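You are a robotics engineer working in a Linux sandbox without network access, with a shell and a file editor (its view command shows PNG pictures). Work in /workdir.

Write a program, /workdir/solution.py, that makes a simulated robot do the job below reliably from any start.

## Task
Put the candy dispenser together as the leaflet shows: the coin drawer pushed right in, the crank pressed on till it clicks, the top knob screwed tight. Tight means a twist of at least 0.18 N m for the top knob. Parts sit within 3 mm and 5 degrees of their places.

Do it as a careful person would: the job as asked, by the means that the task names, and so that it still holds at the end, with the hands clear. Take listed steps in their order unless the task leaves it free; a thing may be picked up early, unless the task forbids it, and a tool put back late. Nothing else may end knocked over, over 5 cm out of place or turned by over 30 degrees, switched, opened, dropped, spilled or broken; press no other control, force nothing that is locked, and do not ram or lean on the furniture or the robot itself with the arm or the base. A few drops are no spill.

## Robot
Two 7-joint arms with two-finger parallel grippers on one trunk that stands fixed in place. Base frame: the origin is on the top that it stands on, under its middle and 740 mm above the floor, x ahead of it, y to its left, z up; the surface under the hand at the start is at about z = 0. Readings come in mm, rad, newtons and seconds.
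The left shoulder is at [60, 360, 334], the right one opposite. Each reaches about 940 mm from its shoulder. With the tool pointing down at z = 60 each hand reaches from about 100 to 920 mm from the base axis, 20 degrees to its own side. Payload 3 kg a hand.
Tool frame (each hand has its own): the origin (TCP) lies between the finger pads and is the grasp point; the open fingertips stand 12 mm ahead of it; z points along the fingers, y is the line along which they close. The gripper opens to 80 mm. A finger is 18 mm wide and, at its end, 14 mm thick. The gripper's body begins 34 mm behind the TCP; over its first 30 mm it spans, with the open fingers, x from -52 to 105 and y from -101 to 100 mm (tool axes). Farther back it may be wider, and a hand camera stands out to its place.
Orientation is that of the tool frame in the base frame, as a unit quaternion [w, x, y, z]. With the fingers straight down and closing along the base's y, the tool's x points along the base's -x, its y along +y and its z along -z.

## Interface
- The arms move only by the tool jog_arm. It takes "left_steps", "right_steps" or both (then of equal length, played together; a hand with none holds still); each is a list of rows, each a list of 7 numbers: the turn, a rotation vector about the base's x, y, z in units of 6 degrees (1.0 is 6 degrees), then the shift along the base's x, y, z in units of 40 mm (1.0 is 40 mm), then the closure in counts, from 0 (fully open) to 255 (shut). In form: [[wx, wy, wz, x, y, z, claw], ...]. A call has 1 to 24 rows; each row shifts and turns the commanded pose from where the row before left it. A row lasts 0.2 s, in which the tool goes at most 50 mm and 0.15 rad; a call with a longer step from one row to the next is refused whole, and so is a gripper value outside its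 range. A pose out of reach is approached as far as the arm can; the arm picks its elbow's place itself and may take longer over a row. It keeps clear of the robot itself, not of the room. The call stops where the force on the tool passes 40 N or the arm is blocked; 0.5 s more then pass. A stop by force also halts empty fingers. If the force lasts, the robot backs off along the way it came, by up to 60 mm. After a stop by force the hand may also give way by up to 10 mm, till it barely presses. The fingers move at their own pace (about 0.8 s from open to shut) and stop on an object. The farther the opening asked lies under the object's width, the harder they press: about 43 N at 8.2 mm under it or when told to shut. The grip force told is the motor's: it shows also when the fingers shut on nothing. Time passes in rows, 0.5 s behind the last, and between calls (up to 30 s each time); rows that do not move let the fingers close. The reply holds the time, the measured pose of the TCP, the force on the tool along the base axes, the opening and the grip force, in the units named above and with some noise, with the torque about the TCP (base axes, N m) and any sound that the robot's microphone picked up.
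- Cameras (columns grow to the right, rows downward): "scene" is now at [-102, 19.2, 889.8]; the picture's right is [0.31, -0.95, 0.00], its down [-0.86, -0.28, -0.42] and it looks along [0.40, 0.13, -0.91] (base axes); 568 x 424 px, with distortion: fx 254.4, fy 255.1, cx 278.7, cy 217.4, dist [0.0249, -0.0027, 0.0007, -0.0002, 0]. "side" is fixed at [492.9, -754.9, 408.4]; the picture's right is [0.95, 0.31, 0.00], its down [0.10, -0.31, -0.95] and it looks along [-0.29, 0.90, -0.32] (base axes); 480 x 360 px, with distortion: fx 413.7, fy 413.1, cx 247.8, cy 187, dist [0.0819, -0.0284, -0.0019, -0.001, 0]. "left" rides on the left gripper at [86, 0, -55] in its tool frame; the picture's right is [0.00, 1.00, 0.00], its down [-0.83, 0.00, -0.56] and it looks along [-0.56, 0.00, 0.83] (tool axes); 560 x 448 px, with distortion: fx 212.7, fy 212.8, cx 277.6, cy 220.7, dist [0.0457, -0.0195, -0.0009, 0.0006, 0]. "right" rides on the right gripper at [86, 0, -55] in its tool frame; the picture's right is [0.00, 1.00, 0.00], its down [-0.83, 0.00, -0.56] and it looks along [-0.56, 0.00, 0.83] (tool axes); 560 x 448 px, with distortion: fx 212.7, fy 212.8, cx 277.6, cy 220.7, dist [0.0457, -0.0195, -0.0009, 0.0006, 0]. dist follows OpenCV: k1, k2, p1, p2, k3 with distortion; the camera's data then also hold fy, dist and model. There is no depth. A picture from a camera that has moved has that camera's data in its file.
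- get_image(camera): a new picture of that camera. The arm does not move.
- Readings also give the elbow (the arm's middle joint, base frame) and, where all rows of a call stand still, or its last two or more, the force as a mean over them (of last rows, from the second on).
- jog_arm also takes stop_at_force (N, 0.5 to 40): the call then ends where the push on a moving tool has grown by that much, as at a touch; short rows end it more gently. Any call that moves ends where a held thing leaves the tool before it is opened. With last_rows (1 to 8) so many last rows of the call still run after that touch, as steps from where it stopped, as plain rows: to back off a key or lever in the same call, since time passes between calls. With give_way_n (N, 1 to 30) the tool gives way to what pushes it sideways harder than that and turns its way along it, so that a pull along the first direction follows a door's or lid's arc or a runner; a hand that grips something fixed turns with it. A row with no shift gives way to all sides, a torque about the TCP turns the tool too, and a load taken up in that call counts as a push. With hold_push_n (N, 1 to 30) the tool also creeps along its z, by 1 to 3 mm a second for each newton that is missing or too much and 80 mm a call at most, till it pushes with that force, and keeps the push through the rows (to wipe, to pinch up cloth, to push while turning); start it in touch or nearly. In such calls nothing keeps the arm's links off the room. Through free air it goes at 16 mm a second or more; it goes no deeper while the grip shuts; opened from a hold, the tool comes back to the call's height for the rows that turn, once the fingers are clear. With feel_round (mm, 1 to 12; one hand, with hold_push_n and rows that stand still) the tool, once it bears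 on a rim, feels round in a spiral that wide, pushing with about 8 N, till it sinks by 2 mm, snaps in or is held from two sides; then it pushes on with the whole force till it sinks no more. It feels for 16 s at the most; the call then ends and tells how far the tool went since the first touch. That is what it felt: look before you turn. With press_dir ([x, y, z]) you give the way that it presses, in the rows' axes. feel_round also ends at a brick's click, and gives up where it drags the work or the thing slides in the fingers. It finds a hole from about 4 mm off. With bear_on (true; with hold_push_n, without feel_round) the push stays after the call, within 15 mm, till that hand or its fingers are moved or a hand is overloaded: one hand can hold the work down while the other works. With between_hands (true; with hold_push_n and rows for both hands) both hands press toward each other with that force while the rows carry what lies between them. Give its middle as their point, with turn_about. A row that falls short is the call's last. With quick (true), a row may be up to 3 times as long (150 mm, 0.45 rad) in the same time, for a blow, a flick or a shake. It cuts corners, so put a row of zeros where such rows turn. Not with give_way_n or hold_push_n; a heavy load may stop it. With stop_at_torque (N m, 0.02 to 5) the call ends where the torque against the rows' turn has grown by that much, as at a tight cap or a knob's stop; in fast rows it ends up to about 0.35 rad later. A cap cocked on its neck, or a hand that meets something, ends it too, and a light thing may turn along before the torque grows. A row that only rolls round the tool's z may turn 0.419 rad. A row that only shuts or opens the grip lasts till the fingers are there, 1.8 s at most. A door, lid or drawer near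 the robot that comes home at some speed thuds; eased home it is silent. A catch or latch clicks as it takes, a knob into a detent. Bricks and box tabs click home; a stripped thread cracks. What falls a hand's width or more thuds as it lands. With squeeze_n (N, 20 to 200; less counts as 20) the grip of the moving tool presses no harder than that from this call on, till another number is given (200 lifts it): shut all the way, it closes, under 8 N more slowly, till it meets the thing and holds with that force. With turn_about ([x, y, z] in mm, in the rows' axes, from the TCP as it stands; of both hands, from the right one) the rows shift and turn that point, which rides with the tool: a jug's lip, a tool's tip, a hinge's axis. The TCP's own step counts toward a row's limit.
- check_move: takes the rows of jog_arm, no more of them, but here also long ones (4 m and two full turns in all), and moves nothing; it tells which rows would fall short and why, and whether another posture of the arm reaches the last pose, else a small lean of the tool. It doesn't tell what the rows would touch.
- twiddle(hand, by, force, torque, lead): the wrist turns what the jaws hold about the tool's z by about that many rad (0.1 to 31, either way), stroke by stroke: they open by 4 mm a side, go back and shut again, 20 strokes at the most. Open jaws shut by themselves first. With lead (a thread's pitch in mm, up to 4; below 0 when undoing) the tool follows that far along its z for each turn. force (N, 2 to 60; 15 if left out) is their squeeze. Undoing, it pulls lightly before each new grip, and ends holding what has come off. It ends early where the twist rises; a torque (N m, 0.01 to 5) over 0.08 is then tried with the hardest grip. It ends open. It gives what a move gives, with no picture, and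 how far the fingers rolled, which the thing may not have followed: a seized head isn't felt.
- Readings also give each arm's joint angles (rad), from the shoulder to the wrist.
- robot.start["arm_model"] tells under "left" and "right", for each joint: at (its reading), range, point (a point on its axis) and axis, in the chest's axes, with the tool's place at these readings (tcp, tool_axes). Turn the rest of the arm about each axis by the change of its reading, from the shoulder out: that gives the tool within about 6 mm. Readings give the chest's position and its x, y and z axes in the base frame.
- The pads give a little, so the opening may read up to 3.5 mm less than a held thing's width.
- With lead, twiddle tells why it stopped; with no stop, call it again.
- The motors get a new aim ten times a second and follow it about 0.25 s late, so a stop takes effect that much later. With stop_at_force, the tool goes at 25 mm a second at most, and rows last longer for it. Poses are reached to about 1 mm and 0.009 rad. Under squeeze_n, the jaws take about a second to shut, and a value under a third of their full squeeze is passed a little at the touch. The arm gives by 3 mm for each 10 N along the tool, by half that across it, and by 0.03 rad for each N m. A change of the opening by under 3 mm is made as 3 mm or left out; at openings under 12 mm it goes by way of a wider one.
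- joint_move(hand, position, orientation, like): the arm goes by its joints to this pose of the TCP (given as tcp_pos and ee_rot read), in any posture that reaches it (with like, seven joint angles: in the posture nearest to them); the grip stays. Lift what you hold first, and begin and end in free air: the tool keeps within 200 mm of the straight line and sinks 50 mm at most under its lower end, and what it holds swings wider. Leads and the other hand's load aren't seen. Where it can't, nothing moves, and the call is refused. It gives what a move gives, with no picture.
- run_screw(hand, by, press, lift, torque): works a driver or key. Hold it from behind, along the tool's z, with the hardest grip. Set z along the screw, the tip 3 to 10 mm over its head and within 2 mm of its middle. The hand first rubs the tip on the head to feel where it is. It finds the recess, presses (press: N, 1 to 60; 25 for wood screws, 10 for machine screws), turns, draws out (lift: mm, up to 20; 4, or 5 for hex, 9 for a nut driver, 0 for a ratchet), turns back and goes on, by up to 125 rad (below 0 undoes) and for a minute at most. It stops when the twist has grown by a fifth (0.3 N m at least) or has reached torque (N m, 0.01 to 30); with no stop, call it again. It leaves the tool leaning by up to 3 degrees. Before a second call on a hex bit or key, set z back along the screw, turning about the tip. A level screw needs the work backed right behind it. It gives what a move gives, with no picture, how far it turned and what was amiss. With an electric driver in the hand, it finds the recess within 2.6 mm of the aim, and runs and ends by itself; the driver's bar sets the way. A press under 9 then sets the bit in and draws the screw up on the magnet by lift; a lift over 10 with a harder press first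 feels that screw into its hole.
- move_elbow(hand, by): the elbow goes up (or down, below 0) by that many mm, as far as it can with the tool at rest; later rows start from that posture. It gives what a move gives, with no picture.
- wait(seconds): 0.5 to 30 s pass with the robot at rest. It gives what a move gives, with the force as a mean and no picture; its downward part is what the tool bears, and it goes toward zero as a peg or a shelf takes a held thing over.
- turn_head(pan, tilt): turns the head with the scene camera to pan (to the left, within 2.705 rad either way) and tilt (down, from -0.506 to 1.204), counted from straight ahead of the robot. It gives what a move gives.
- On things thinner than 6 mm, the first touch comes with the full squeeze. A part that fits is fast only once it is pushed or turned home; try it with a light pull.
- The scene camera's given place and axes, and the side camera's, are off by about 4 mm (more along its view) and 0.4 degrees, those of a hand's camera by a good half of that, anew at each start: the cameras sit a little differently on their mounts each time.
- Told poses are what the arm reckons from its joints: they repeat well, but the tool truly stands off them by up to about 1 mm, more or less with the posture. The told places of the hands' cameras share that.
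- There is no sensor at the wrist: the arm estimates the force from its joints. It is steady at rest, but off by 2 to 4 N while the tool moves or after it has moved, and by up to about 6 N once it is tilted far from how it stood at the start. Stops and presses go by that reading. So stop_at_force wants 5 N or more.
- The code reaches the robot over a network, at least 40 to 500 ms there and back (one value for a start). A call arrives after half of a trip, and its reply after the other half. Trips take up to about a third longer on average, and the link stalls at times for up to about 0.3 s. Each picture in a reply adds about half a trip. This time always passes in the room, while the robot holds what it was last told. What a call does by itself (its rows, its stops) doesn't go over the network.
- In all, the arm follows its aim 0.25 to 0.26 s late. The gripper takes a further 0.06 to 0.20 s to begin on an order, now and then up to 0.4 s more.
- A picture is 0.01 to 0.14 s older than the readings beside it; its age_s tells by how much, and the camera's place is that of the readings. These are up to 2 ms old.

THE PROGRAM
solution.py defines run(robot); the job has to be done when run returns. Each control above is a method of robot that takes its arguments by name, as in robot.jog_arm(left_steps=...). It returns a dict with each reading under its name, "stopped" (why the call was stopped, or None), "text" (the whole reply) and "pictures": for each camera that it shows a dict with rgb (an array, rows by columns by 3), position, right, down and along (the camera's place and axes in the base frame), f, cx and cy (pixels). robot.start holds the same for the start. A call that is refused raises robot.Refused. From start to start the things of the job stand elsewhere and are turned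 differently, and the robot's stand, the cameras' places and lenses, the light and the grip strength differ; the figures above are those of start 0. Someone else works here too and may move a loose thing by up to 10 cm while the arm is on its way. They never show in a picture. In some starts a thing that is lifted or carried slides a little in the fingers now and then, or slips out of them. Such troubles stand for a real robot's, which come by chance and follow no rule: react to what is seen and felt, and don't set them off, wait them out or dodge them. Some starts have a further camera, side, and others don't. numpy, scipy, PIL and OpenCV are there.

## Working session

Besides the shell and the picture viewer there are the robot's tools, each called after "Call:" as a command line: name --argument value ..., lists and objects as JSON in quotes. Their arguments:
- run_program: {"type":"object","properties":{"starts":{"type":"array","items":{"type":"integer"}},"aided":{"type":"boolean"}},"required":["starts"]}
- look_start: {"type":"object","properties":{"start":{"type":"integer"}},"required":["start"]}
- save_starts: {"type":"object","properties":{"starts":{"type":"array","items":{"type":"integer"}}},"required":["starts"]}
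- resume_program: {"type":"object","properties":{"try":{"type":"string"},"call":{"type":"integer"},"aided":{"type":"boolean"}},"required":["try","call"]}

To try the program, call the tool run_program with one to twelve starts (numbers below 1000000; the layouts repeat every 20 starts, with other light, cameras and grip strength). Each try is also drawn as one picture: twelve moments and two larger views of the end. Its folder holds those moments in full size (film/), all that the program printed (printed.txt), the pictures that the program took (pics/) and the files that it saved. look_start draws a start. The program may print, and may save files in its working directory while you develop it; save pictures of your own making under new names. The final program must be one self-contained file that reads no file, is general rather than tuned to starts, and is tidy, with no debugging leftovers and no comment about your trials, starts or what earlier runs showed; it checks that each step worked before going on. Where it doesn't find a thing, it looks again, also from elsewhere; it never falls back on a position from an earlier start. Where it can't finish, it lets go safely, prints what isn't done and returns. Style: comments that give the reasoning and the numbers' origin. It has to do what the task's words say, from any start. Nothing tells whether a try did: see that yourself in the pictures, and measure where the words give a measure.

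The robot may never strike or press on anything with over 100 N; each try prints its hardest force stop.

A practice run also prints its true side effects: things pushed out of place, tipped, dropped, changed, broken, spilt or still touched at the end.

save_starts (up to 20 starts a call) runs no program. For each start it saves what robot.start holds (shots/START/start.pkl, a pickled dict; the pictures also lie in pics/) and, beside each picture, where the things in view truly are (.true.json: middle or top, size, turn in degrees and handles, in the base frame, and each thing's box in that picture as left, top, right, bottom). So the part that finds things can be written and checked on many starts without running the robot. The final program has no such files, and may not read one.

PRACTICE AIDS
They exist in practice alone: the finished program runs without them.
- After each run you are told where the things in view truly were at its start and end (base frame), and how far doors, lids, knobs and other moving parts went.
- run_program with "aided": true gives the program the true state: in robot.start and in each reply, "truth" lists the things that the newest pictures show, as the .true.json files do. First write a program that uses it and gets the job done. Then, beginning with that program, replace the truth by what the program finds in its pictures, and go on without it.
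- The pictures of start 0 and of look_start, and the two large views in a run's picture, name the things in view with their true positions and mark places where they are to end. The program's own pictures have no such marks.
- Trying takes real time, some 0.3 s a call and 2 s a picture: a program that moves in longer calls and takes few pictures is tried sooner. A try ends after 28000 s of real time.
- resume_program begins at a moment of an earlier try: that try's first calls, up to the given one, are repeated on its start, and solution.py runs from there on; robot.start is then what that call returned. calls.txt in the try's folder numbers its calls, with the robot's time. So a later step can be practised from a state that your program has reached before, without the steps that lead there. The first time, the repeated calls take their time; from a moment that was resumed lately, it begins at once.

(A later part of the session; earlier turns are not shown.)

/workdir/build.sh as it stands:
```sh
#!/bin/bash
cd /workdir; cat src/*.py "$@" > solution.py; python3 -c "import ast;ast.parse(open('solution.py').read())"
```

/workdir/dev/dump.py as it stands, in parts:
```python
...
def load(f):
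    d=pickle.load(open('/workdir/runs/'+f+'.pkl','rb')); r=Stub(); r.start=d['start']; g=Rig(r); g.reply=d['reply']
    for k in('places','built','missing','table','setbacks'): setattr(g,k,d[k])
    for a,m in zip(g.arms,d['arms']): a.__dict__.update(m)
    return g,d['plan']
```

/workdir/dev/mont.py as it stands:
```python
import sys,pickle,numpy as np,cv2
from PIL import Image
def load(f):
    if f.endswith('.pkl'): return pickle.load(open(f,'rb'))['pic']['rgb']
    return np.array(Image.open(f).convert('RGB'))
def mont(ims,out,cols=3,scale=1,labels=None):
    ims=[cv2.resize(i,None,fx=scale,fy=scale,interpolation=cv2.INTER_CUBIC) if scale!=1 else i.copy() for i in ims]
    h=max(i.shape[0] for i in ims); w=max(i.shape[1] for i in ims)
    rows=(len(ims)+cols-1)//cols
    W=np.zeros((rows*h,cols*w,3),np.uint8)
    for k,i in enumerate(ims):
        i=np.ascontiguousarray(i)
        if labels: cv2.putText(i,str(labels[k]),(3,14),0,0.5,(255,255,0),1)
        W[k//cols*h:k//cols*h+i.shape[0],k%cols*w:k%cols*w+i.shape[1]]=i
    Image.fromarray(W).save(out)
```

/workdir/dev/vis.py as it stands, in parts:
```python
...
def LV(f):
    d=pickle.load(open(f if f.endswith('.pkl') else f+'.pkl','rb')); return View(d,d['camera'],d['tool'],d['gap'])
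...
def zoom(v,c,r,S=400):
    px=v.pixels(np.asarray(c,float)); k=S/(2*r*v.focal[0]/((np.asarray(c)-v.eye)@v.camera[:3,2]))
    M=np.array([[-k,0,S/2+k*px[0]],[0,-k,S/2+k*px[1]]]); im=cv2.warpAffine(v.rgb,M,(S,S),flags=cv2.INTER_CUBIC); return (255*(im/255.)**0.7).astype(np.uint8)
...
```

```bash
cd /workdir && cat > /tmp/a.py <<'E'
exec(open('/workdir/dev/vis.py').read())
ims=[]
for k in (2,3,4,5):
    v=LV('runs/054_start141/v%03d'%k); d=pickle.load(open('runs/054_start141/v%03d.pkl'%k,'rb'))
    ims.append(zoom(v,[487,-148,13],50,380))
print(d['T'].get('crank'), d['T'].get('leaflet'))
cv2.imwrite('/tmp/o.png',np.concatenate([np.concatenate(ims[:2],1),np.concatenate(ims[2:],1)])[...,::-1])
E
python3 /tmp/a.py; cat dev/dump.py
```

```text
{'name': 'dispenser crank', 'centre': [487.0, -148.0, 13.0], 'size': [46.0, 18.0, 28.0], 'yaw': 69.0, 'tilt': 124, 'foot_top_z': [-2.0, 28.0]} {'name': 'leaflet', 'centre': [594.0, -120.0, 133.0], 'size': [420.0, 193.0, 265.0], 'yaw': -90.0, 'tilt': 0, 'foot_top_z': [0.0, 265.0]}
exec(open('/workdir/dev/vis.py').read())
import time
def log(*a,**k): print(*a)
class Stub:
    class Refused(Exception): pass
def load(f):
    d=pickle.load(open('/workdir/runs/'+f+'.pkl','rb')); r=Stub(); r.start=d['start']; g=Rig(r); g.reply=d['reply']
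    for k in('places','built','missing','table','setbacks'): setattr(g,k,d[k])
    for a,m in zip(g.arms,d['arms']): a.__dict__.update(m)
    return g,d['plan']
```

View /tmp/o.png

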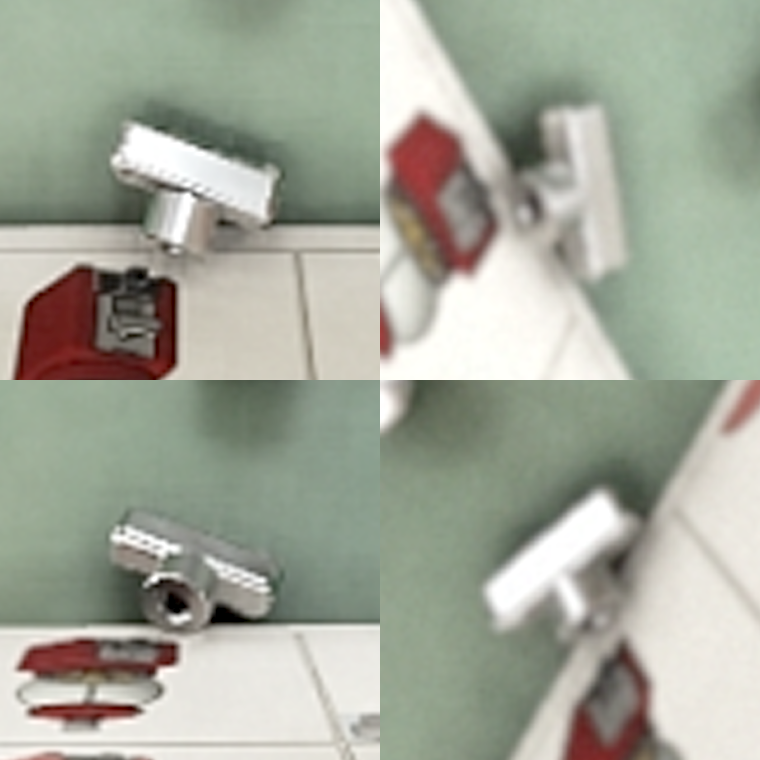

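```bash
cd /workdir && ./build.sh dev/log.py && cp -r src /tmp/src_w13a
```

```text
(no output)
```

Call:
run_program --starts '[158,159,160,161,162,163,164,165,166,167]' --aided true

```text
start 158: the program ran to its end; ended at 918 s after 423 calls; force stops 0; side effects: none; picture: runs/055_start158/film.png
truly, at the start (base frame, mm): candy dispenser base middle [371.0, 12.0, 134.0], turned 161.0 degrees; dispensing wheel middle [180.0, 212.0, 11.0], turned 23.0 degrees; guard plate middle [358.0, -271.0, 9.0], turned -139.0 degrees; globe gasket middle [190.0, 91.0, 5.0], turned -9.0 degrees; dispenser globe middle [370.0, 320.0, 53.0], turned 154.0 degrees; top ring middle [237.0, -116.0, 6.0], turned -84.0 degrees; dispenser dome middle [342.0, 528.0, 14.0], turned 153.0 degrees; coin drawer middle [190.0, 444.0, 11.0], turned -159.0 degrees; dispenser crank middle [391.0, -425.0, 9.0], turned -104.0 degrees; top knob middle [103.0, -187.0, 13.0], turned -70.0 degrees; leaflet middle [583.0, -245.0, 133.0], turned -89.0 degrees
truly, at the end (base frame, mm): candy dispenser base middle [368.0, 12.0, 134.0], turned 134.0 degrees; dispensing wheel middle [366.0, 11.0, 111.0], turned 14.0 degrees; guard plate middle [366.0, 11.0, 131.0], turned 14.0 degrees; globe gasket middle [367.0, 11.0, 127.0], turned -11.0 degrees; dispenser globe middle [368.0, 12.0, 178.0], turned 122.0 degrees; top ring middle [367.0, 11.0, 229.0], turned -118.0 degrees; dispenser dome middle [366.0, 11.0, 245.0], turned 36.0 degrees; coin drawer middle [397.0, 40.0, 20.0], turned 133.0 degrees; dispenser crank middle [419.0, 60.0, 72.0], turned 134.0 degrees; top knob middle [367.0, 11.0, 271.0], turned -77.0 degrees
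 368/ 82 v31 SETBACK it slid in the fingers [d01]
 538/ 94 v52 SETBACK it stopped short of its seat [d02]
The candy dispenser is put together.
 918/116 v70 END

start 159: the program ran to its end; ended at 1550 s after 644 calls; force stops 0; side effects: none; picture: runs/055_start159/film.png
truly, at the start (base frame, mm): candy dispenser base middle [181.0, 135.0, 134.0], turned -29.0 degrees; dispensing wheel middle [187.0, 297.0, 11.0], turned 65.0 degrees; guard plate middle [390.0, -142.0, 9.0], turned 24.0 degrees; globe gasket middle [251.0, -47.0, 5.0], turned -68.0 degrees; dispenser globe middle [371.0, 258.0, 53.0], turned -174.0 degrees; top ring middle [390.0, 117.0, 6.0], turned -148.0 degrees; dispenser dome middle [328.0, 443.0, 14.0], turned -145.0 degrees; coin drawer middle [201.0, 419.0, 11.0], turned 13.0 degrees; dispenser crank middle [77.0, -209.0, 9.0], turned -19.0 degrees; top knob middle [134.0, -88.0, 13.0], turned 179.0 degrees; leaflet middle [576.0, -106.0, 133.0], turned -86.0 degrees
truly, at the end (base frame, mm): candy dispenser base middle [213.0, 100.0, 134.0], turned 45.0 degrees; dispensing wheel middle [210.0, 102.0, 111.0], turned -76.0 degrees; guard plate middle [211.0, 102.0, 131.0], turned 165.0 degrees; globe gasket middle [211.0, 101.0, 127.0], turned -65.0 degrees; dispenser globe middle [210.0, 100.0, 178.0], turned 171.0 degrees; top ring middle [210.0, 101.0, 229.0], turned -147.0 degrees; dispenser dome middle [211.0, 102.0, 245.0], turned 127.0 degrees; coin drawer middle [241.0, 72.0, 20.0], turned 45.0 degrees; dispenser crank middle [262.0, 51.0, 72.0], turned 45.0 degrees; top knob middle [211.0, 102.0, 271.0], turned 163.0 degrees
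 512/154 v30 SETBACK no arm can get there [d02]
 543/164 v31 SETBACK no arm can get there [d04]
 633/189 v35 SETBACK no arm can get there [d06]
 742/220 v43 SETBACK no arm can get there [d08]
The candy dispenser is put together.
1550/307 v95 END

start 160: the program ran to its end; ended at 1955 s after 1092 calls; force stops 0; side effects: gum globe on the floor; picture: runs/055_start160/film.png
truly, at the start (base frame, mm): candy dispenser base middle [402.0, 8.0, 134.0], turned -79.0 degrees; dispensing wheel middle [105.0, 510.0, 11.0], turned 14.0 degrees; guard plate middle [224.0, -260.0, 9.0], turned -94.0 degrees; globe gasket middle [135.0, 20.0, 5.0], turned -177.0 degrees; dispenser globe middle [439.0, 307.0, 53.0], turned -180.0 degrees; top ring middle [371.0, -134.0, 6.0], turned -91.0 degrees; dispenser dome middle [386.0, 570.0, 14.0], turned 58.0 degrees; coin drawer middle [301.0, 313.0, 11.0], turned -11.0 degrees; dispenser crank middle [285.0, -102.0, 14.0], turned -115.0 degrees; top knob middle [69.0, -169.0, 13.0], turned 148.0 degrees; leaflet middle [593.0, -85.0, 133.0], turned -91.0 degrees
truly, at the end (base frame, mm): candy dispenser base middle [366.0, 28.0, 134.0], turned -60.0 degrees; dispensing wheel middle [368.0, 30.0, 111.0], turned -61.0 degrees; guard plate middle [368.0, 29.0, 131.0], turned -60.0 degrees; globe gasket middle [367.0, 29.0, 127.0], turned -136.0 degrees; dispenser globe middle [1728.0, 856.0, -681.0], turned -117.0 degrees; top ring middle [371.0, -134.0, 6.0], turned -91.0 degrees; dispenser dome middle [386.0, 570.0, 14.0], turned 58.0 degrees; coin drawer middle [331.0, 7.0, 20.0], turned -60.0 degrees; dispenser crank middle [305.0, -7.0, 72.0], turned -60.0 degrees; top knob middle [69.0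, -169.0, 13.0], turned 148.0 degrees; leaflet middle [593.0, -85.0, 133.0], turned -91.0 degrees
 341/ 98 v26 SETBACK it slid in the fingers [d01]
 433/103 v31 SETBACK the dispensing wheel has been moved [d02]
 627/117 v52 SETBACK it slipped out of the fingers [d03]
 744/198 v61 SETBACK it slipped out of the fingers [d04]
 902/246 v82 SETBACK the globe does not show from close by [d05]
1062/293 v102 SETBACK the globe does not show from close by [d06]
1207/335 v121 SETBACK the globe does not show from close by [d07]
1258/349 v127 SETBACK the globe does not show from close by [d08]
1413/389 v146 SETBACK the globe does not show from close by [d09]
1577/439 v167 SETBACK the globe does not show from close by [d10]
1783/498 v190 SETBACK the globe does not show from close by [d11]
1954/545 v210 SETBACK the globe does not show from close by [d12]
Not done: putting on the globe, putting on the top ring, putting on the dome, putting on the top knob, tightening the knob. It failed because the globe does not show from close by.
1954/545 v210 END

start 161: the program ran to its end; ended at 982 s after 420 calls; force stops 0; side effects: none; picture: runs/055_start161/film.png
truly, at the start (base frame, mm): candy dispenser base middle [398.0, 371.0, 134.0], turned -81.0 degrees; dispensing wheel middle [254.0, 275.0, 11.0], turned -144.0 degrees; guard plate middle [76.0, -183.0, 9.0], turned -11.0 degrees; globe gasket middle [138.0, 104.0, 5.0], turned -41.0 degrees; dispenser globe middle [491.0, 204.0, 53.0], turned -100.0 degrees; top ring middle [260.0, -47.0, 6.0], turned 128.0 degrees; dispenser dome middle [367.0, 620.0, 14.0], turned -140.0 degrees; coin drawer middle [129.0, 558.0, 11.0], turned 108.0 degrees; dispenser crank middle [308.0, -328.0, 9.0],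 turned 31.0 degrees; top knob middle [416.0, -130.0, 13.0], turned -111.0 degrees; leaflet middle [594.0, -120.0, 133.0], turned -90.0 degrees
truly, at the end (base frame, mm): candy dispenser base middle [397.0, 369.0, 134.0], turned 128.0 degrees; dispensing wheel middle [395.0, 368.0, 111.0], turned -112.0 degrees; guard plate middle [395.0, 368.0, 131.0], turned 9.0 degrees; globe gasket middle [395.0, 368.0, 127.0], turned -8.0 degrees; dispenser globe middle [394.0, 368.0, 178.0], turned -78.0 degrees; top ring middle [394.0, 369.0, 229.0], turned 165.0 degrees; dispenser dome middle [395.0, 368.0, 245.0], turned -147.0 degrees; coin drawer middle [429.0, 393.0, 20.0], turned 128.0 degrees; dispenser crank middle [452.0, 412.0, 72.0], turned 128.0 degrees; top knob middle [395.0, 368.0, 271.0], turned -163.0 degrees
 146/ 55 v12 SETBACK the coin drawer has been moved [d01]
 690/106 v65 SETBACK it stopped short of its seat [d02]
The candy dispenser is put together.
 982/111 v75 END

start 162: the program ran to its end; ended at 2406 s after 1288 calls; force stops 0; side effects: gum globe on the floor; picture: runs/055_start162/film.png
truly, at the start (base frame, mm): candy dispenser base middle [221.0, 138.0, 134.0], turned 24.0 degrees; dispensing wheel middle [211.0, 299.0, 11.0], turned 98.0 degrees; guard plate middle [63.0, -184.0, 9.0], turned -179.0 degrees; globe gasket middle [184.0, -17.0, 5.0], turned 113.0 degrees; dispenser globe middle [479.0, 302.0, 53.0], turned -159.0 degrees; top ring middle [393.0, 1.0, 6.0], turned -62.0 degrees; dispenser dome middle [453.0, 538.0, 14.0], turned -121.0 degrees; coin drawer middle [237.0, 600.0, 11.0], turned 103.0 degrees; dispenser crank middle [345.0, -187.0, 9.0], turned 75.0 degrees; top knob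 middle [293.0, 9.0, 13.0], turned -34.0 degrees; leaflet middle [592.0, -123.0, 133.0], turned -89.0 degrees
truly, at the end (base frame, mm): candy dispenser base middle [361.0, 151.0, 134.0], turned -93.0 degrees; dispensing wheel middle [363.0, 151.0, 111.0], turned 29.0 degrees; guard plate middle [363.0, 151.0, 131.0], turned 148.0 degrees; globe gasket middle [364.0, 151.0, 127.0], turned 138.0 degrees; dispenser globe middle [632.0, 274.0, -682.0], turned 37.0 degrees; top ring middle [393.0, 1.0, 6.0], turned -62.0 degrees; dispenser dome middle [453.0, 538.0, 14.0], turned -121.0 degrees; coin drawer middle [321.0, 153.0, 20.0], turned -93.0 degrees; dispenser crank middle [291.0, 154.0, 72.0], turned 87.0 degrees; top knob middle [293.0, 9.0, 13.0], turned -34.0 degrees; leaflet middle [592.0, -123.0, 133.0], turned -89.0 degrees
 140/ 71 v11 SETBACK it slipped out of the fingers [d01]
 445/166 v32 SETBACK it slipped out of the fingers [d02]
 835/281 v59 SETBACK it slid in the fingers [d03]
 922/287 v71 SETBACK it slipped out of the fingers [d04]
1059/339 v90 SETBACK the globe does not show from close by [d05]
1248/414 v113 SETBACK the globe does not show from close by [d06]
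1422/482 v134 SETBACK the globe does not show from close by [d07]
1570/530 v152 SETBACK the globe does not show from close by [d08]
1628/545 v158 SETBACK the globe does not show from close by [d09]
1815/609 v179 SETBACK the globe does not show from close by [d10]
1986/673 v200 SETBACK the globe does not show from close by [d11]
2219/759 v224 SETBACK the globe does not show from close by [d12]
2406/825 v245 SETBACK the globe does not show from close by [d13]
Not done: putting on the globe, putting on the top ring, putting on the dome, putting on the top knob, tightening the knob. It failed because the globe does not show from close by.
2406/825 v245 END

start 163: the program ran to its end; ended at 961 s after 429 calls; force stops 0; side effects: none; picture: runs/055_start163/film.png
truly, at the start (base frame, mm): candy dispenser base middle [202.0, 175.0, 134.0], turned 30.0 degrees; dispensing wheel middle [200.0, 322.0, 11.0], turned 5.0 degrees; guard plate middle [371.0, 90.0, 9.0], turned -128.0 degrees; globe gasket middle [147.0, 20.0, 5.0], turned -13.0 degrees; dispenser globe middle [463.0, 273.0, 53.0], turned -91.0 degrees; top ring middle [337.0, -142.0, 6.0], turned 37.0 degrees; dispenser dome middle [406.0, 436.0, 14.0], turned 154.0 degrees; coin drawer middle [164.0, 571.0, 11.0], turned 47.0 degrees; dispenser crank middle [75.0, -180.0, 9.0], turned 104.0 degrees; top knob middle [190.0, -196.0, 13.0], turned -113.0 degrees; leaflet middle [548.0, -196.0, 133.0], turned -91.0 degrees
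truly, at the end (base frame, mm): candy dispenser base middle [263.0, 179.0, 134.0], turned -5.0 degrees; dispensing wheel middle [263.0, 182.0, 111.0], turned -123.0 degrees; guard plate middle [263.0, 182.0, 131.0], turned -125.0 degrees; globe gasket middle [264.0, 182.0, 127.0], turned 2.0 degrees; dispenser globe middle [264.0, 181.0, 178.0], turned -2.0 degrees; top ring middle [264.0, 182.0, 229.0], turned 43.0 degrees; dispenser dome middle [263.0, 182.0, 245.0], turned -148.0 degrees; coin drawer middle [260.0, 139.0, 20.0], turned -4.0 degrees; dispenser crank middle [257.0, 109.0, 72.0], turned -5.0 degrees; top knob middle [263.0, 182.0, 271.0], turned -27.0 degrees
 214/ 79 v18 SETBACK no arm can get there [d02]
 285/ 94 v24 SETBACK it slid in the fingers [d03]
 296/ 95 v24 SETBACK no arm can get there [d04]
 450/103 v37 SETBACK it slid in the fingers [d05]
 662/117 v63 SETBACK it stopped short of its seat [d06]
The candy dispenser is put together.
 961/123 v73 END

start 164: the program ran to its end; ended at 1128 s after 473 calls; force stops 0; side effects: none; picture: runs/055_start164/film.png
truly, at the start (base frame, mm): candy dispenser base middle [160.0, -149.0, 134.0], turned 34.0 degrees; dispensing wheel middle [238.0, 32.0, 11.0], turned 132.0 degrees; guard plate middle [354.0, -512.0, 9.0], turned 179.0 degrees; globe gasket middle [210.0, -329.0, 5.0], turned 95.0 degrees; dispenser globe middle [459.0, 7.0, 53.0], turned 1.0 degrees; top ring middle [398.0, -381.0, 6.0], turned 2.0 degrees; dispenser dome middle [497.0, 208.0, 14.0], turned 88.0 degrees; coin drawer middle [177.0, 244.0, 11.0], turned 37.0 degrees; dispenser crank middle [167.0, -604.0, 9.0], turned 148.0 degrees; top knob middle [109.0, -455.0, 13.0], turned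 -147.0 degrees; leaflet middle [594.0, -420.0, 133.0], turned -90.0 degrees
truly, at the end (base frame, mm): candy dispenser base middle [154.0, -147.0, 134.0], turned 56.0 degrees; dispensing wheel middle [151.0, -146.0, 111.0], turned 55.0 degrees; guard plate middle [152.0, -145.0, 131.0], turned -64.0 degrees; globe gasket middle [152.0, -146.0, 127.0], turned 37.0 degrees; dispenser globe middle [152.0, -145.0, 178.0], turned -45.0 degrees; top ring middle [152.0, -145.0, 229.0], turned 109.0 degrees; dispenser dome middle [152.0, -146.0, 245.0], turned -133.0 degrees; coin drawer middle [187.0, -171.0, 20.0], turned 56.0 degrees; dispenser crank middle [212.0, -187.0, 72.0], turned 56.0 degrees; top knob middle [152.0, -146.0, 271.0], turned -122.0 degrees
 262/ 82 v20 SETBACK it is not where it was [d01]
The candy dispenser is put together.
1128/156 v75 END

start 165: the program ran to its end; ended at 1178 s after 478 calls; force stops 0; side effects: none; picture: runs/055_start165/film.png
truly, at the start (base frame, mm): candy dispenser base middle [302.0, 28.0, 134.0], turned -24.0 degrees; dispensing wheel middle [97.0, 105.0, 11.0], turned -101.0 degrees; guard plate middle [286.0, -437.0, 9.0], turned -114.0 degrees; globe gasket middle [325.0, -132.0, 5.0], turned -140.0 degrees; dispenser globe middle [464.0, 212.0, 53.0], turned 140.0 degrees; top ring middle [489.0, -39.0, 6.0], turned -17.0 degrees; dispenser dome middle [436.0, 397.0, 14.0], turned -107.0 degrees; coin drawer middle [211.0, 248.0, 11.0], turned 21.0 degrees; dispenser crank middle [242.0, -267.0, 9.0], turned -56.0 degrees; top knob middle [108.0, -211.0, 13.0], turned -69.0 degrees; leaflet middle [522.0, -364.0, 133.0], turned -92.0 degrees
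truly, at the end (base frame, mm): candy dispenser base middle [210.0, 0.0, 134.0], turned 104.0 degrees; dispensing wheel middle [208.0, -1.0, 111.0], turned -7.0 degrees; guard plate middle [208.0, -1.0, 131.0], turned -136.0 degrees; globe gasket middle [208.0, -1.0, 127.0], turned -138.0 degrees; dispenser globe middle [208.0, 0.0, 178.0], turned 109.0 degrees; top ring middle [209.0, -1.0, 229.0], turned 64.0 degrees; dispenser dome middle [208.0, -1.0, 245.0], turned -142.0 degrees; coin drawer middle [249.0, 10.0, 20.0], turned 104.0 degrees; dispenser crank middle [278.0, 17.0, 72.0], turned 104.0 degrees; top knob middle [208.0, -1.0, 271.0], turned -37.0 degrees
 471/127 v25 SETBACK no arm can get there [d04]
 647/144 v39 SETBACK it slid in the fingers [d06]
The candy dispenser is put together.
1178/167 v75 END

start 166: the program ran to its end; ended at 951 s after 389 calls; force stops 0; side effects: none; picture: runs/055_start166/film.png
truly, at the start (base frame, mm): candy dispenser base middle [330.0, -1.0, 134.0], turned 1.0 degrees; dispensing wheel middle [141.0, -73.0, 11.0], turned 64.0 degrees; guard plate middle [298.0, -438.0, 9.0], turned 171.0 degrees; globe gasket middle [384.0, -301.0, 5.0], turned -19.0 degrees; dispenser globe middle [199.0, 156.0, 53.0], turned 155.0 degrees; top ring middle [476.0, 19.0, 6.0], turned 19.0 degrees; dispenser dome middle [418.0, 368.0, 14.0], turned -49.0 degrees; coin drawer middle [198.0, 449.0, 11.0], turned -158.0 degrees; dispenser crank middle [226.0, -242.0, 9.0], turned 22.0 degrees; top knob middle [230.0, -135.0, 13.0], turned -139.0 degrees; leaflet middle [566.0, -272.0, 133.0], turned -88.0 degrees
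truly, at the end (base frame, mm): candy dispenser base middle [328.0, 2.0, 134.0], turned -9.0 degrees; dispensing wheel middle [329.0, 5.0, 111.0], turned 112.0 degrees; guard plate middle [329.0, 4.0, 131.0], turned -130.0 degrees; globe gasket middle [328.0, 4.0, 127.0], turned 22.0 degrees; dispenser globe middle [328.0, 3.0, 178.0], turned 120.0 degrees; top ring middle [328.0, 4.0, 229.0], turned -19.0 degrees; dispenser dome middle [329.0, 5.0, 245.0], turned -73.0 degrees; coin drawer middle [322.0, -38.0, 20.0], turned -9.0 degrees; dispenser crank middle [318.0, -67.0, 72.0], turned -9.0 degrees; top knob middle [329.0, 5.0, 271.0], turned 164.0 degrees
 406/ 91 v27 SETBACK it slid in the fingers [d01]
The candy dispenser is put together.
 951/115 v67 END

start 167: the program ran to its end; ended at 1024 s after 454 calls; force stops 0; side effects: none; picture: runs/055_start167/film.png
truly, at the start (base frame, mm): candy dispenser base middle [313.0, -169.0, 134.0], turned 76.0 degrees; dispensing wheel middle [78.0, -129.0, 11.0], turned -65.0 degrees; guard plate middle [355.0, -518.0, 9.0], turned -57.0 degrees; globe gasket middle [196.0, -416.0, 5.0], turned -74.0 degrees; dispenser globe middle [382.0, 42.0, 53.0], turned 80.0 degrees; top ring middle [391.0, -366.0, 6.0], turned 107.0 degrees; dispenser dome middle [477.0, 248.0, 14.0], turned 26.0 degrees; coin drawer middle [199.0, 167.0, 11.0], turned -103.0 degrees; dispenser crank middle [303.0, -417.0, 9.0], turned 113.0 degrees; top knob middle [258.0, -296.0, 13.0], turned 117.0 degrees; leaflet middle [597.0, -429.0, 133.0], turned -90.0 degrees
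truly, at the end (base frame, mm): candy dispenser base middle [236.0, -128.0, 134.0], turned 45.0 degrees; dispensing wheel middle [234.0, -126.0, 111.0], turned -74.0 degrees; guard plate middle [234.0, -126.0, 131.0], turned 47.0 degrees; globe gasket middle [234.0, -126.0, 127.0], turned -24.0 degrees; dispenser globe middle [234.0, -125.0, 178.0], turned 51.0 degrees; top ring middle [234.0, -126.0, 229.0], turned 91.0 degrees; dispenser dome middle [234.0, -126.0, 245.0], turned -18.0 degrees; coin drawer middle [265.0, -156.0, 20.0], turned 45.0 degrees; dispenser crank middle [285.0, -177.0, 72.0], turned 45.0 degrees; top knob middle [234.0, -126.0, 271.0], turned 130.0 degrees
 392/107 v26 SETBACK no arm can get there [d03]
The candy dispenser is put together.
1024/150 v73 END
```

```bash
cd /workdir && grep -n "putting on the globe$" -A34 runs/055_start160/log.txt | cut -c1-210; grep -n "putting on the globe$" -A16 runs/055_start162/log.txt | cut -c1-210
```

```text
116: 602/115 v50 STEP putting on the globe
117- 612/117 v50 take globe left lean 0 cost 0.72
118- 614/117 v51 find globe 0.55 | true-est [ 2.  -1.   0.5]
119- 616/117 v52 lying globe 0.78 386 | true-est [0.1 0.7 0.5]
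120- 627/117 v52    > stopped in row 10 (left hand): the held thing left the tool; the commanded pose is now the measured one
121- 627/117 v52 SETBACK it slipped out of the fingers [d03]
122- 636/118 v53 find dome 0.89 | true-est [-1.  3.  0.] (old)
123- 636/118 v53 find globe 0.17 | true-est [-233.  -523.     3.5] (old)
124- 641/119 v54 find dome 0.91 | true-est [-1.  0.  0.] (old)
125- 641/119 v54 find globe 0.09 | true-est [ 127.  -526.     3.5] (old)
126- 646/120 v55 find dome 0.91 | true-est [2. 0. 0.] (old)
127- 646/121 v55 find globe 0.08 | true-est [22.  11.   3.5] (old)
128- 651/122 v56 find dome 0.92 | true-est [2. 3. 0.] (old)
129- 651/122 v56 find globe 0.31 | true-est [4.  2.  3.5] (old)
130- 688/135 v60 axis 4 0.24 0.80 0.27 [(0.43, 180, -145), (0.4, 175, -120), (0.4, 175, -165), (0.39, 175, -65), (0.38, 175, -10), (0.37, 175, 70)]
131- 688/135 v60 lies globe 180 176 | true-est [3.5 2.4 3.5] (old)
132- 720/197 v60 take globe left lean 36 cost 25.53
133- 721/197 v61 find globe 0.26 | true-est [7.5 0.4 3.5] (old)
134- 744/198 v61    > heard: thud
135- 744/198 v61    > stopped (left hand): the held thing left the tool; the commanded pose is now the measured one
136- 744/198 v61 SETBACK it slipped out of the fingers [d04]
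137- 745/198 v61    > heard: thud
138- 751/198 v62 find dome 0.87 | true-est [-1.  0.  0.]
139- 751/199 v62 find globe 0.10 | true-est [1035.   721.  -733.5]
140- 759/199 v63 find dome 0.88 | true-est [-1.  3.  0.]
141- 759/200 v63 find globe 0.11 | true-est [1527.   649.  -733.5]
142- 765/201 v64 find dome 0.88 | true-est [-1.  3.  0.]
143- 765/201 v64 find globe 0.16 | true-est [1344.   121.  -733.5]
144- 772/202 v65 find dome 0.89 | true-est [2. 0. 0.]
145- 772/203 v65 find globe 0.05 | true-est [1716.   124.  -733.5]
146- 778/204 v66 find dome 0.89 | true-est [2. 0. 0.]
147- 778/205 v66 find globe 0.04 | true-est [1350.   121.  -733.5]
148- 788/206 v68 find dome 0.92 | true-est [2. 0. 0.]
149- 788/207 v68 find globe 0.11 | true-est [1593.  1291.  -733.5]
150- 794/209 v69 find dome 0.92 | true-est [2. 0. 0.]
144: 906/285 v69 STEP putting on the globe
145- 909/287 v69 take globe left lean 0 cost 0.50
146- 910/287 v70 find globe 0.78 | true-est [0.  0.  0.5]
147- 913/287 v71 lying globe 0.65 386 | true-est [0.3 0.3 0.5]
148- 922/287 v71    > heard: thud
149- 922/287 v71    > stopped in row 12 (left hand): the held thing left the tool; the commanded pose is now the measured one
150- 922/287 v71 SETBACK it slipped out of the fingers [d04]
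151- 924/287 v71    > heard: thud
152- 930/288 v72 find dome 0.91 | true-est [0. 4. 0.]
153- 930/288 v72 find ring 0.86 | true-est [0.  4.  0.5]
154- 930/288 v72 find globe 0.21 | true-est [ 125.  -458.  -734.5]
155- 930/288 v72 find knob 0.58 | true-est [-1.  6.  0.]
156- 934/289 v73 find dome 0.89 | true-est [0. 1. 0.]
157- 934/289 v73 find ring 0.86 | true-est [0.  4.  0.5]
158- 934/289 v73 find globe 0.08 | true-est [ 485.  -458.  -734.5]
159- 934/290 v73 find knob 0.58 | true-est [-1.  6.  0.]
160- 939/290 v74 find dome 0.89 | true-est [0. 1. 0.]
```

```bash
cd /workdir && awk '$1>595 && $1<635' runs/055_start160/full.txt | cut -c1-230; echo; awk '$1>715 && $1<750' runs/055_start160/full.txt | cut -c1-230; echo; awk '$1>890 && $1<930' runs/055_start162/full.txt | cut -c1-230
```

```text
597.1 v49 jog_arm right 8 rows d=[ 0.3  0.3 -9.9] claw 255 {'stop_at_force': 6.0} | pos [325.6, 43.5, 141.3] F [-1.3, -0.9, -1.4] M [-0.17, -0.19, 0.19] gap 5.5 | 
598.2 v49 jog_arm right 1 rows d=[0. 0. 0.] claw 180  | pos [325.6, 43.0, 141.3] F [-0.8, -0.6, -1.0] M [-0.14, -0.17, 0.08] gap 23.6 | 
600.2 v49 jog_arm right 7 rows d=[ 0.   0.5 65. ] claw 180  | pos [325.1, 42.9, 206.2] F [-1.4, -1.1, -2.6] M [-0.18, -0.16, 0.06] gap 23.6 | 
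602.5 v50 jog_arm right 6 rows d=[  0.    0.  125.5] claw 180  | pos [325.6, 43.2, 331.3] F [-1.1, -0.3, -1.4] M [-0.08, -0.1, 0.06] gap 23.6 | 
606.4 v50 joint_move right   | pos [480.5, -330.2, 451.8] F [-0.6, -0.7, -1.8] M [-0.06, -0.05, 0.02] gap 23.6 | 
608.9 v50 joint_move right   | pos [291.4, -639.8, 469.9] F [-0.3, -0.7, -0.9] M [0.12, 0.1, 0.0] gap 23.6 | 
612.3 v50 joint_move left   | pos [437.8, 305.0, 445.5] F [-1.3, -2.5, 0.5] M [0.4, -0.25, 0.0] gap 39.0 | 
613.7 v50 jog_arm left 3 rows d=[0.2 1.  0.1] claw 0  | pos [438.4, 306.7, 445.6] F [-0.6, -3.3, 1.0] M [0.46, -0.12, 0.0] gap 80.0 | 
616.4 v51 jog_arm left 9 rows d=[  -0.4   -0.7 -268.9] claw 0  | pos [437.5, 306.3, 177.2] F [-0.7, -0.9, 1.9] M [0.15, -0.11, -0.05] gap 80.0 | 
618.5 v52 jog_arm left 5 rows d=[  1.4  -0.  -39.5] claw 0  | pos [438.5, 306.6, 137.3] F [-1.3, -2.6, 0.0] M [0.35, -0.22, 0.11] gap 80.0 | 
621.5 v52 jog_arm left 12 rows d=[  0.4  -0.3 -25.6] claw 0 {'stop_at_force': 8.0} | pos [438.7, 306.2, 112.4] F [-1.0, -1.9, 0.9] M [0.2, -0.09, -0.28] gap 80.0 | 
622.8 v52 jog_arm left 3 rows d=[ 0.2  0.1 -0.7] claw 0  | pos [438.8, 306.4, 111.4] F [0.1, -1.3, 1.6] M [0.17, -0.01, -0.26] gap 80.0 | 
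624.6 v52 jog_arm left 1 rows d=[0. 0. 0.] claw 255  | pos [438.7, 306.4, 111.3] F [0.7, -0.1, 1.4] M [-0.04, -0.05, -0.18] gap 66.7 | 
627.3 v52 jog_arm left 17 rows d=[ -0.3   0.3 334.3] claw 255  | pos [437.8, 306.6, 230.8] F [1.7, -1.6, 0.5] M [0.21, 0.17, -0.2] gap 0.0 | stopped in row 10 (left hand): the held thing left the tool; the commanded pose is now th
628.4 v52 jog_arm left 1 rows d=[0. 0. 0.] claw 198  | pos [438.1, 306.1, 230.5] F [1.5, -1.1, 0.8] M [0.17, 0.13, -0.18] gap 18.1 | 
631.5 v52 jog_arm left 12 rows d=[  0.3   0.6 215.1] claw 198  | pos [438.8, 306.9, 445.8] F [0.5, -0.5, -1.9] M [0.09, 0.08, -0.12] gap 18.1 | 
634.9 v52 joint_move left   | pos [478.9, 306.7, 352.2] F [1.1, 0.2, 0.4] M [0.02, 0.3, -0.23] gap 18.1 | 

719.6 v60 joint_move left   | pos [383.3, 195.6, 438.0] F [0.7, -0.6, 0.4] M [0.32, 0.11, -0.31] gap 79.4 | 
721.0 v60 jog_arm left 3 rows d=[-0.3 -0.1 -0.5] claw 172  | pos [382.2, 195.3, 436.9] F [1.0, -2.1, 0.4] M [0.58, 0.12, -0.37] gap 26.6 | 
722.9 v61 jog_arm left 5 rows d=[   0.8    0.2 -185.1] claw 172  | pos [384.0, 195.8, 252.6] F [1.5, -0.7, 1.7] M [0.32, -0.01, -0.08] gap 26.6 | 
724.5 v61 jog_arm left 5 rows d=[-56.1  27.6 -85.8] claw 172  | pos [327.4, 223.2, 166.9] F [0.7, -1.6, 0.7] M [0.36, -0.05, -0.13] gap 26.6 | 
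726.2 v61 jog_arm left 5 rows d=[-19.9  10.6 -31.6] claw 172  | pos [307.3, 233.7, 134.8] F [-0.3, 0.2, 2.0] M [0.14, -0.12, -0.06] gap 26.6 | 
729.2 v61 jog_arm left 12 rows d=[-13.4   7.  -20.6] claw 172 {'stop_at_force': 8.0} | pos [294.6, 240.3, 113.8] F [-0.4, -0.7, 1.8] M [0.46, -0.19, -0.47] gap 26.6 | 
730.5 v61 jog_arm left 3 rows d=[-0.7  0.4  0.4] claw 172  | pos [293.4, 240.6, 113.8] F [0.4, -1.4, 2.4] M [0.52, -0.17, -0.48] gap 26.6 | 
731.9 v61 jog_arm left 3 rows d=[0.5 0.1 0.4] claw 172  | pos [294.3, 241.1, 114.9] F [0.8, -0.8, 1.1] M [0.42, -0.01, -0.4] gap 26.6 | 
733.2 v61 jog_arm left 3 rows d=[-0.4 -0.4 -0.7] claw 172  | pos [293.5, 240.8, 113.9] F [1.6, -0.8, 1.4] M [0.41, 0.06, -0.31] gap 26.6 | 
734.4 v61 jog_arm left 1 rows d=[0. 0. 0.] claw 255  | pos [293.6, 240.8, 114.2] F [1.4, -1.6, 2.9] M [0.48, 0.12, -0.34] gap 2.7 | 
738.9 v61 jog_arm left 19 rows d=[ 88.6 -45.5 323. ] claw 255  | pos [382.4, 194.7, 436.9] F [1.1, -2.4, -0.7] M [0.59, 0.07, -0.18] gap 2.7 | 
743.5 v61 joint_move left   | pos [581.4, 411.7, 494.8] F [-0.9, 1.8, 1.2] M [0.03, 0.12, 0.06] gap 0.0 | stopped (left hand): the held thing left the tool; the commanded pose is now the measured one
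744.6 v61 jog_arm left 1 rows d=[0. 0. 0.] claw 198  | pos [581.6, 407.5, 495.3] F [0.2, 1.9, 2.0] M [0.1, 0.06, 0.05] gap 18.1 | 
749.5 v61 joint_move left   | pos [616.3, 431.7, 352.4] F [-0.5, -3.0, 1.3] M [0.32, -0.18, -0.2] gap 18.1 | 

893.4 v67 jog_arm left 14 rows d=[   0.1   -0.4 -143.7] claw 255  | pos [406.1, 158.6, 159.7] F [1.2, 0.5, 0.5] M [-0.13, -0.12, 0.26] gap 5.3 | 
895.1 v68 jog_arm left 4 rows d=[ 0.8  0.  -9.3] claw 255  | pos [406.9, 158.3, 150.9] F [-0.9, -0.7, 0.8] M [-0.12, -0.15, 0.16] gap 5.3 | 
896.3 v68 jog_arm left 3 rows d=[-0.   0.3 -0.5] claw 255  | pos [407.0, 158.4, 150.7] F [-0.4, -1.3, -1.0] M [0.11, -0.03, 0.25] gap 5.3 | 
897.5 v68 jog_arm left 3 rows d=[-0.1  0.2 -0.3] claw 255  | pos [407.0, 158.4, 150.7] F [-0.3, -0.6, -1.0] M [0.04, -0.04, 0.22] gap 5.3 | 
898.8 v68 jog_arm left 3 rows d=[-0.1  0.2 -0.3] claw 255  | pos [406.9, 158.6, 149.6] F [0.6, -0.2, 0.4] M [-0.18, -0.03, 0.18] gap 5.3 | 
901.0 v68 jog_arm left 8 rows d=[-0.   0.  -9.2] claw 255 {'stop_at_force': 6.0} | pos [407.0, 159.1, 141.1] F [0.2, -0.1, 0.3] M [-0.08, -0.18, 0.12] gap 5.3 | 
902.0 v68 jog_arm left 1 rows d=[0. 0. 0.] claw 181  | pos [407.0, 159.1, 141.1] F [0.3, 0.0, 0.5] M [-0.09, -0.17, 0.15] gap 23.2 | 
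904.0 v68 jog_arm left 7 rows d=[ 0.  0. 65.] claw 181  | pos [407.3, 159.4, 205.8] F [-0.6, -1.0, -2.1] M [0.14, -0.13, -0.22] gap 23.2 | 
906.0 v69 jog_arm left 6 rows d=[  0.    0.  126.1] claw 181  | pos [406.7, 159.0, 332.1] F [0.5, -1.0, -0.8] M [0.02, -0.11, -0.09] gap 23.2 | 
909.0 v69 joint_move left   | pos [477.3, 300.3, 445.8] F [-0.8, -1.4, -1.2] M [0.09, -0.16, -0.05] gap 23.2 | 
910.4 v69 jog_arm left 3 rows d=[-0.3 -0.3 -0.2] claw 0  | pos [477.5, 299.5, 445.3] F [-0.4, 0.1, 0.5] M [-0.01, -0.08, 0.02] gap 79.8 | 
913.0 v70 jog_arm left 9 rows d=[  -0.5    0.5 -268.6] claw 0  | pos [476.3, 300.4, 177.1] F [-1.9, -1.6, -0.1] M [0.12, -0.27, -0.13] gap 79.8 | 
915.0 v71 jog_arm left 5 rows d=[  2.4   1.3 -39.4] claw 0  | pos [478.2, 301.3, 137.2] F [-1.0, -0.1, 1.0] M [-0.22, -0.09, 0.15] gap 79.8 | 
918.0 v71 jog_arm left 12 rows d=[  0.5   0.4 -25.5] claw 0 {'stop_at_force': 8.0} | pos [478.6, 301.4, 111.4] F [-1.3, -0.1, 0.6] M [-0.11, -0.24, 0.13] gap 79.8 | 
919.5 v71 jog_arm left 1 rows d=[0. 0. 0.] claw 255  | pos [478.7, 301.5, 111.5] F [-0.9, 0.1, 0.9] M [-0.09, -0.22, 0.14] gap 66.4 | 
922.3 v71 jog_arm left 17 rows d=[ -1.2  -2.  333.8] claw 255  | pos [476.3, 300.1, 298.1] F [-0.2, 0.4, -0.7] M [0.02, -0.08, -0.26] gap 22.3 | stopped in row 12 (left hand): the held thing left the tool; the commanded pose is no
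923.5 v71 jog_arm left 1 rows d=[0. 0. 0.] claw 127  | pos [476.6, 300.1, 298.3] F [-0.9, 0.6, -0.4] M [-0.08, -0.16, -0.28] gap 40.0 | 
926.4 v71 jog_arm left 11 rows d=[  0.9  -0.6 147. ] claw 127  | pos [476.8, 299.6, 445.3] F [-0.3, 0.6, -1.0] M [-0.06, -0.1, -0.05] gap 40.0 | 
928.4 v71 joint_move left   | pos [516.8, 299.8, 351.6] F [-1.4, 0.8, 1.0] M [-0.2, -0.2, 0.01] gap 40.0 | 
929.8 v71 jog_arm left 1 rows d=[0. 0. 0.] claw 0  | pos [516.7, 299.8, 351.7] F [-1.5, 0.9, 1.0] M [-0.18, -0.2, 0.04] gap 79.9 | 
```

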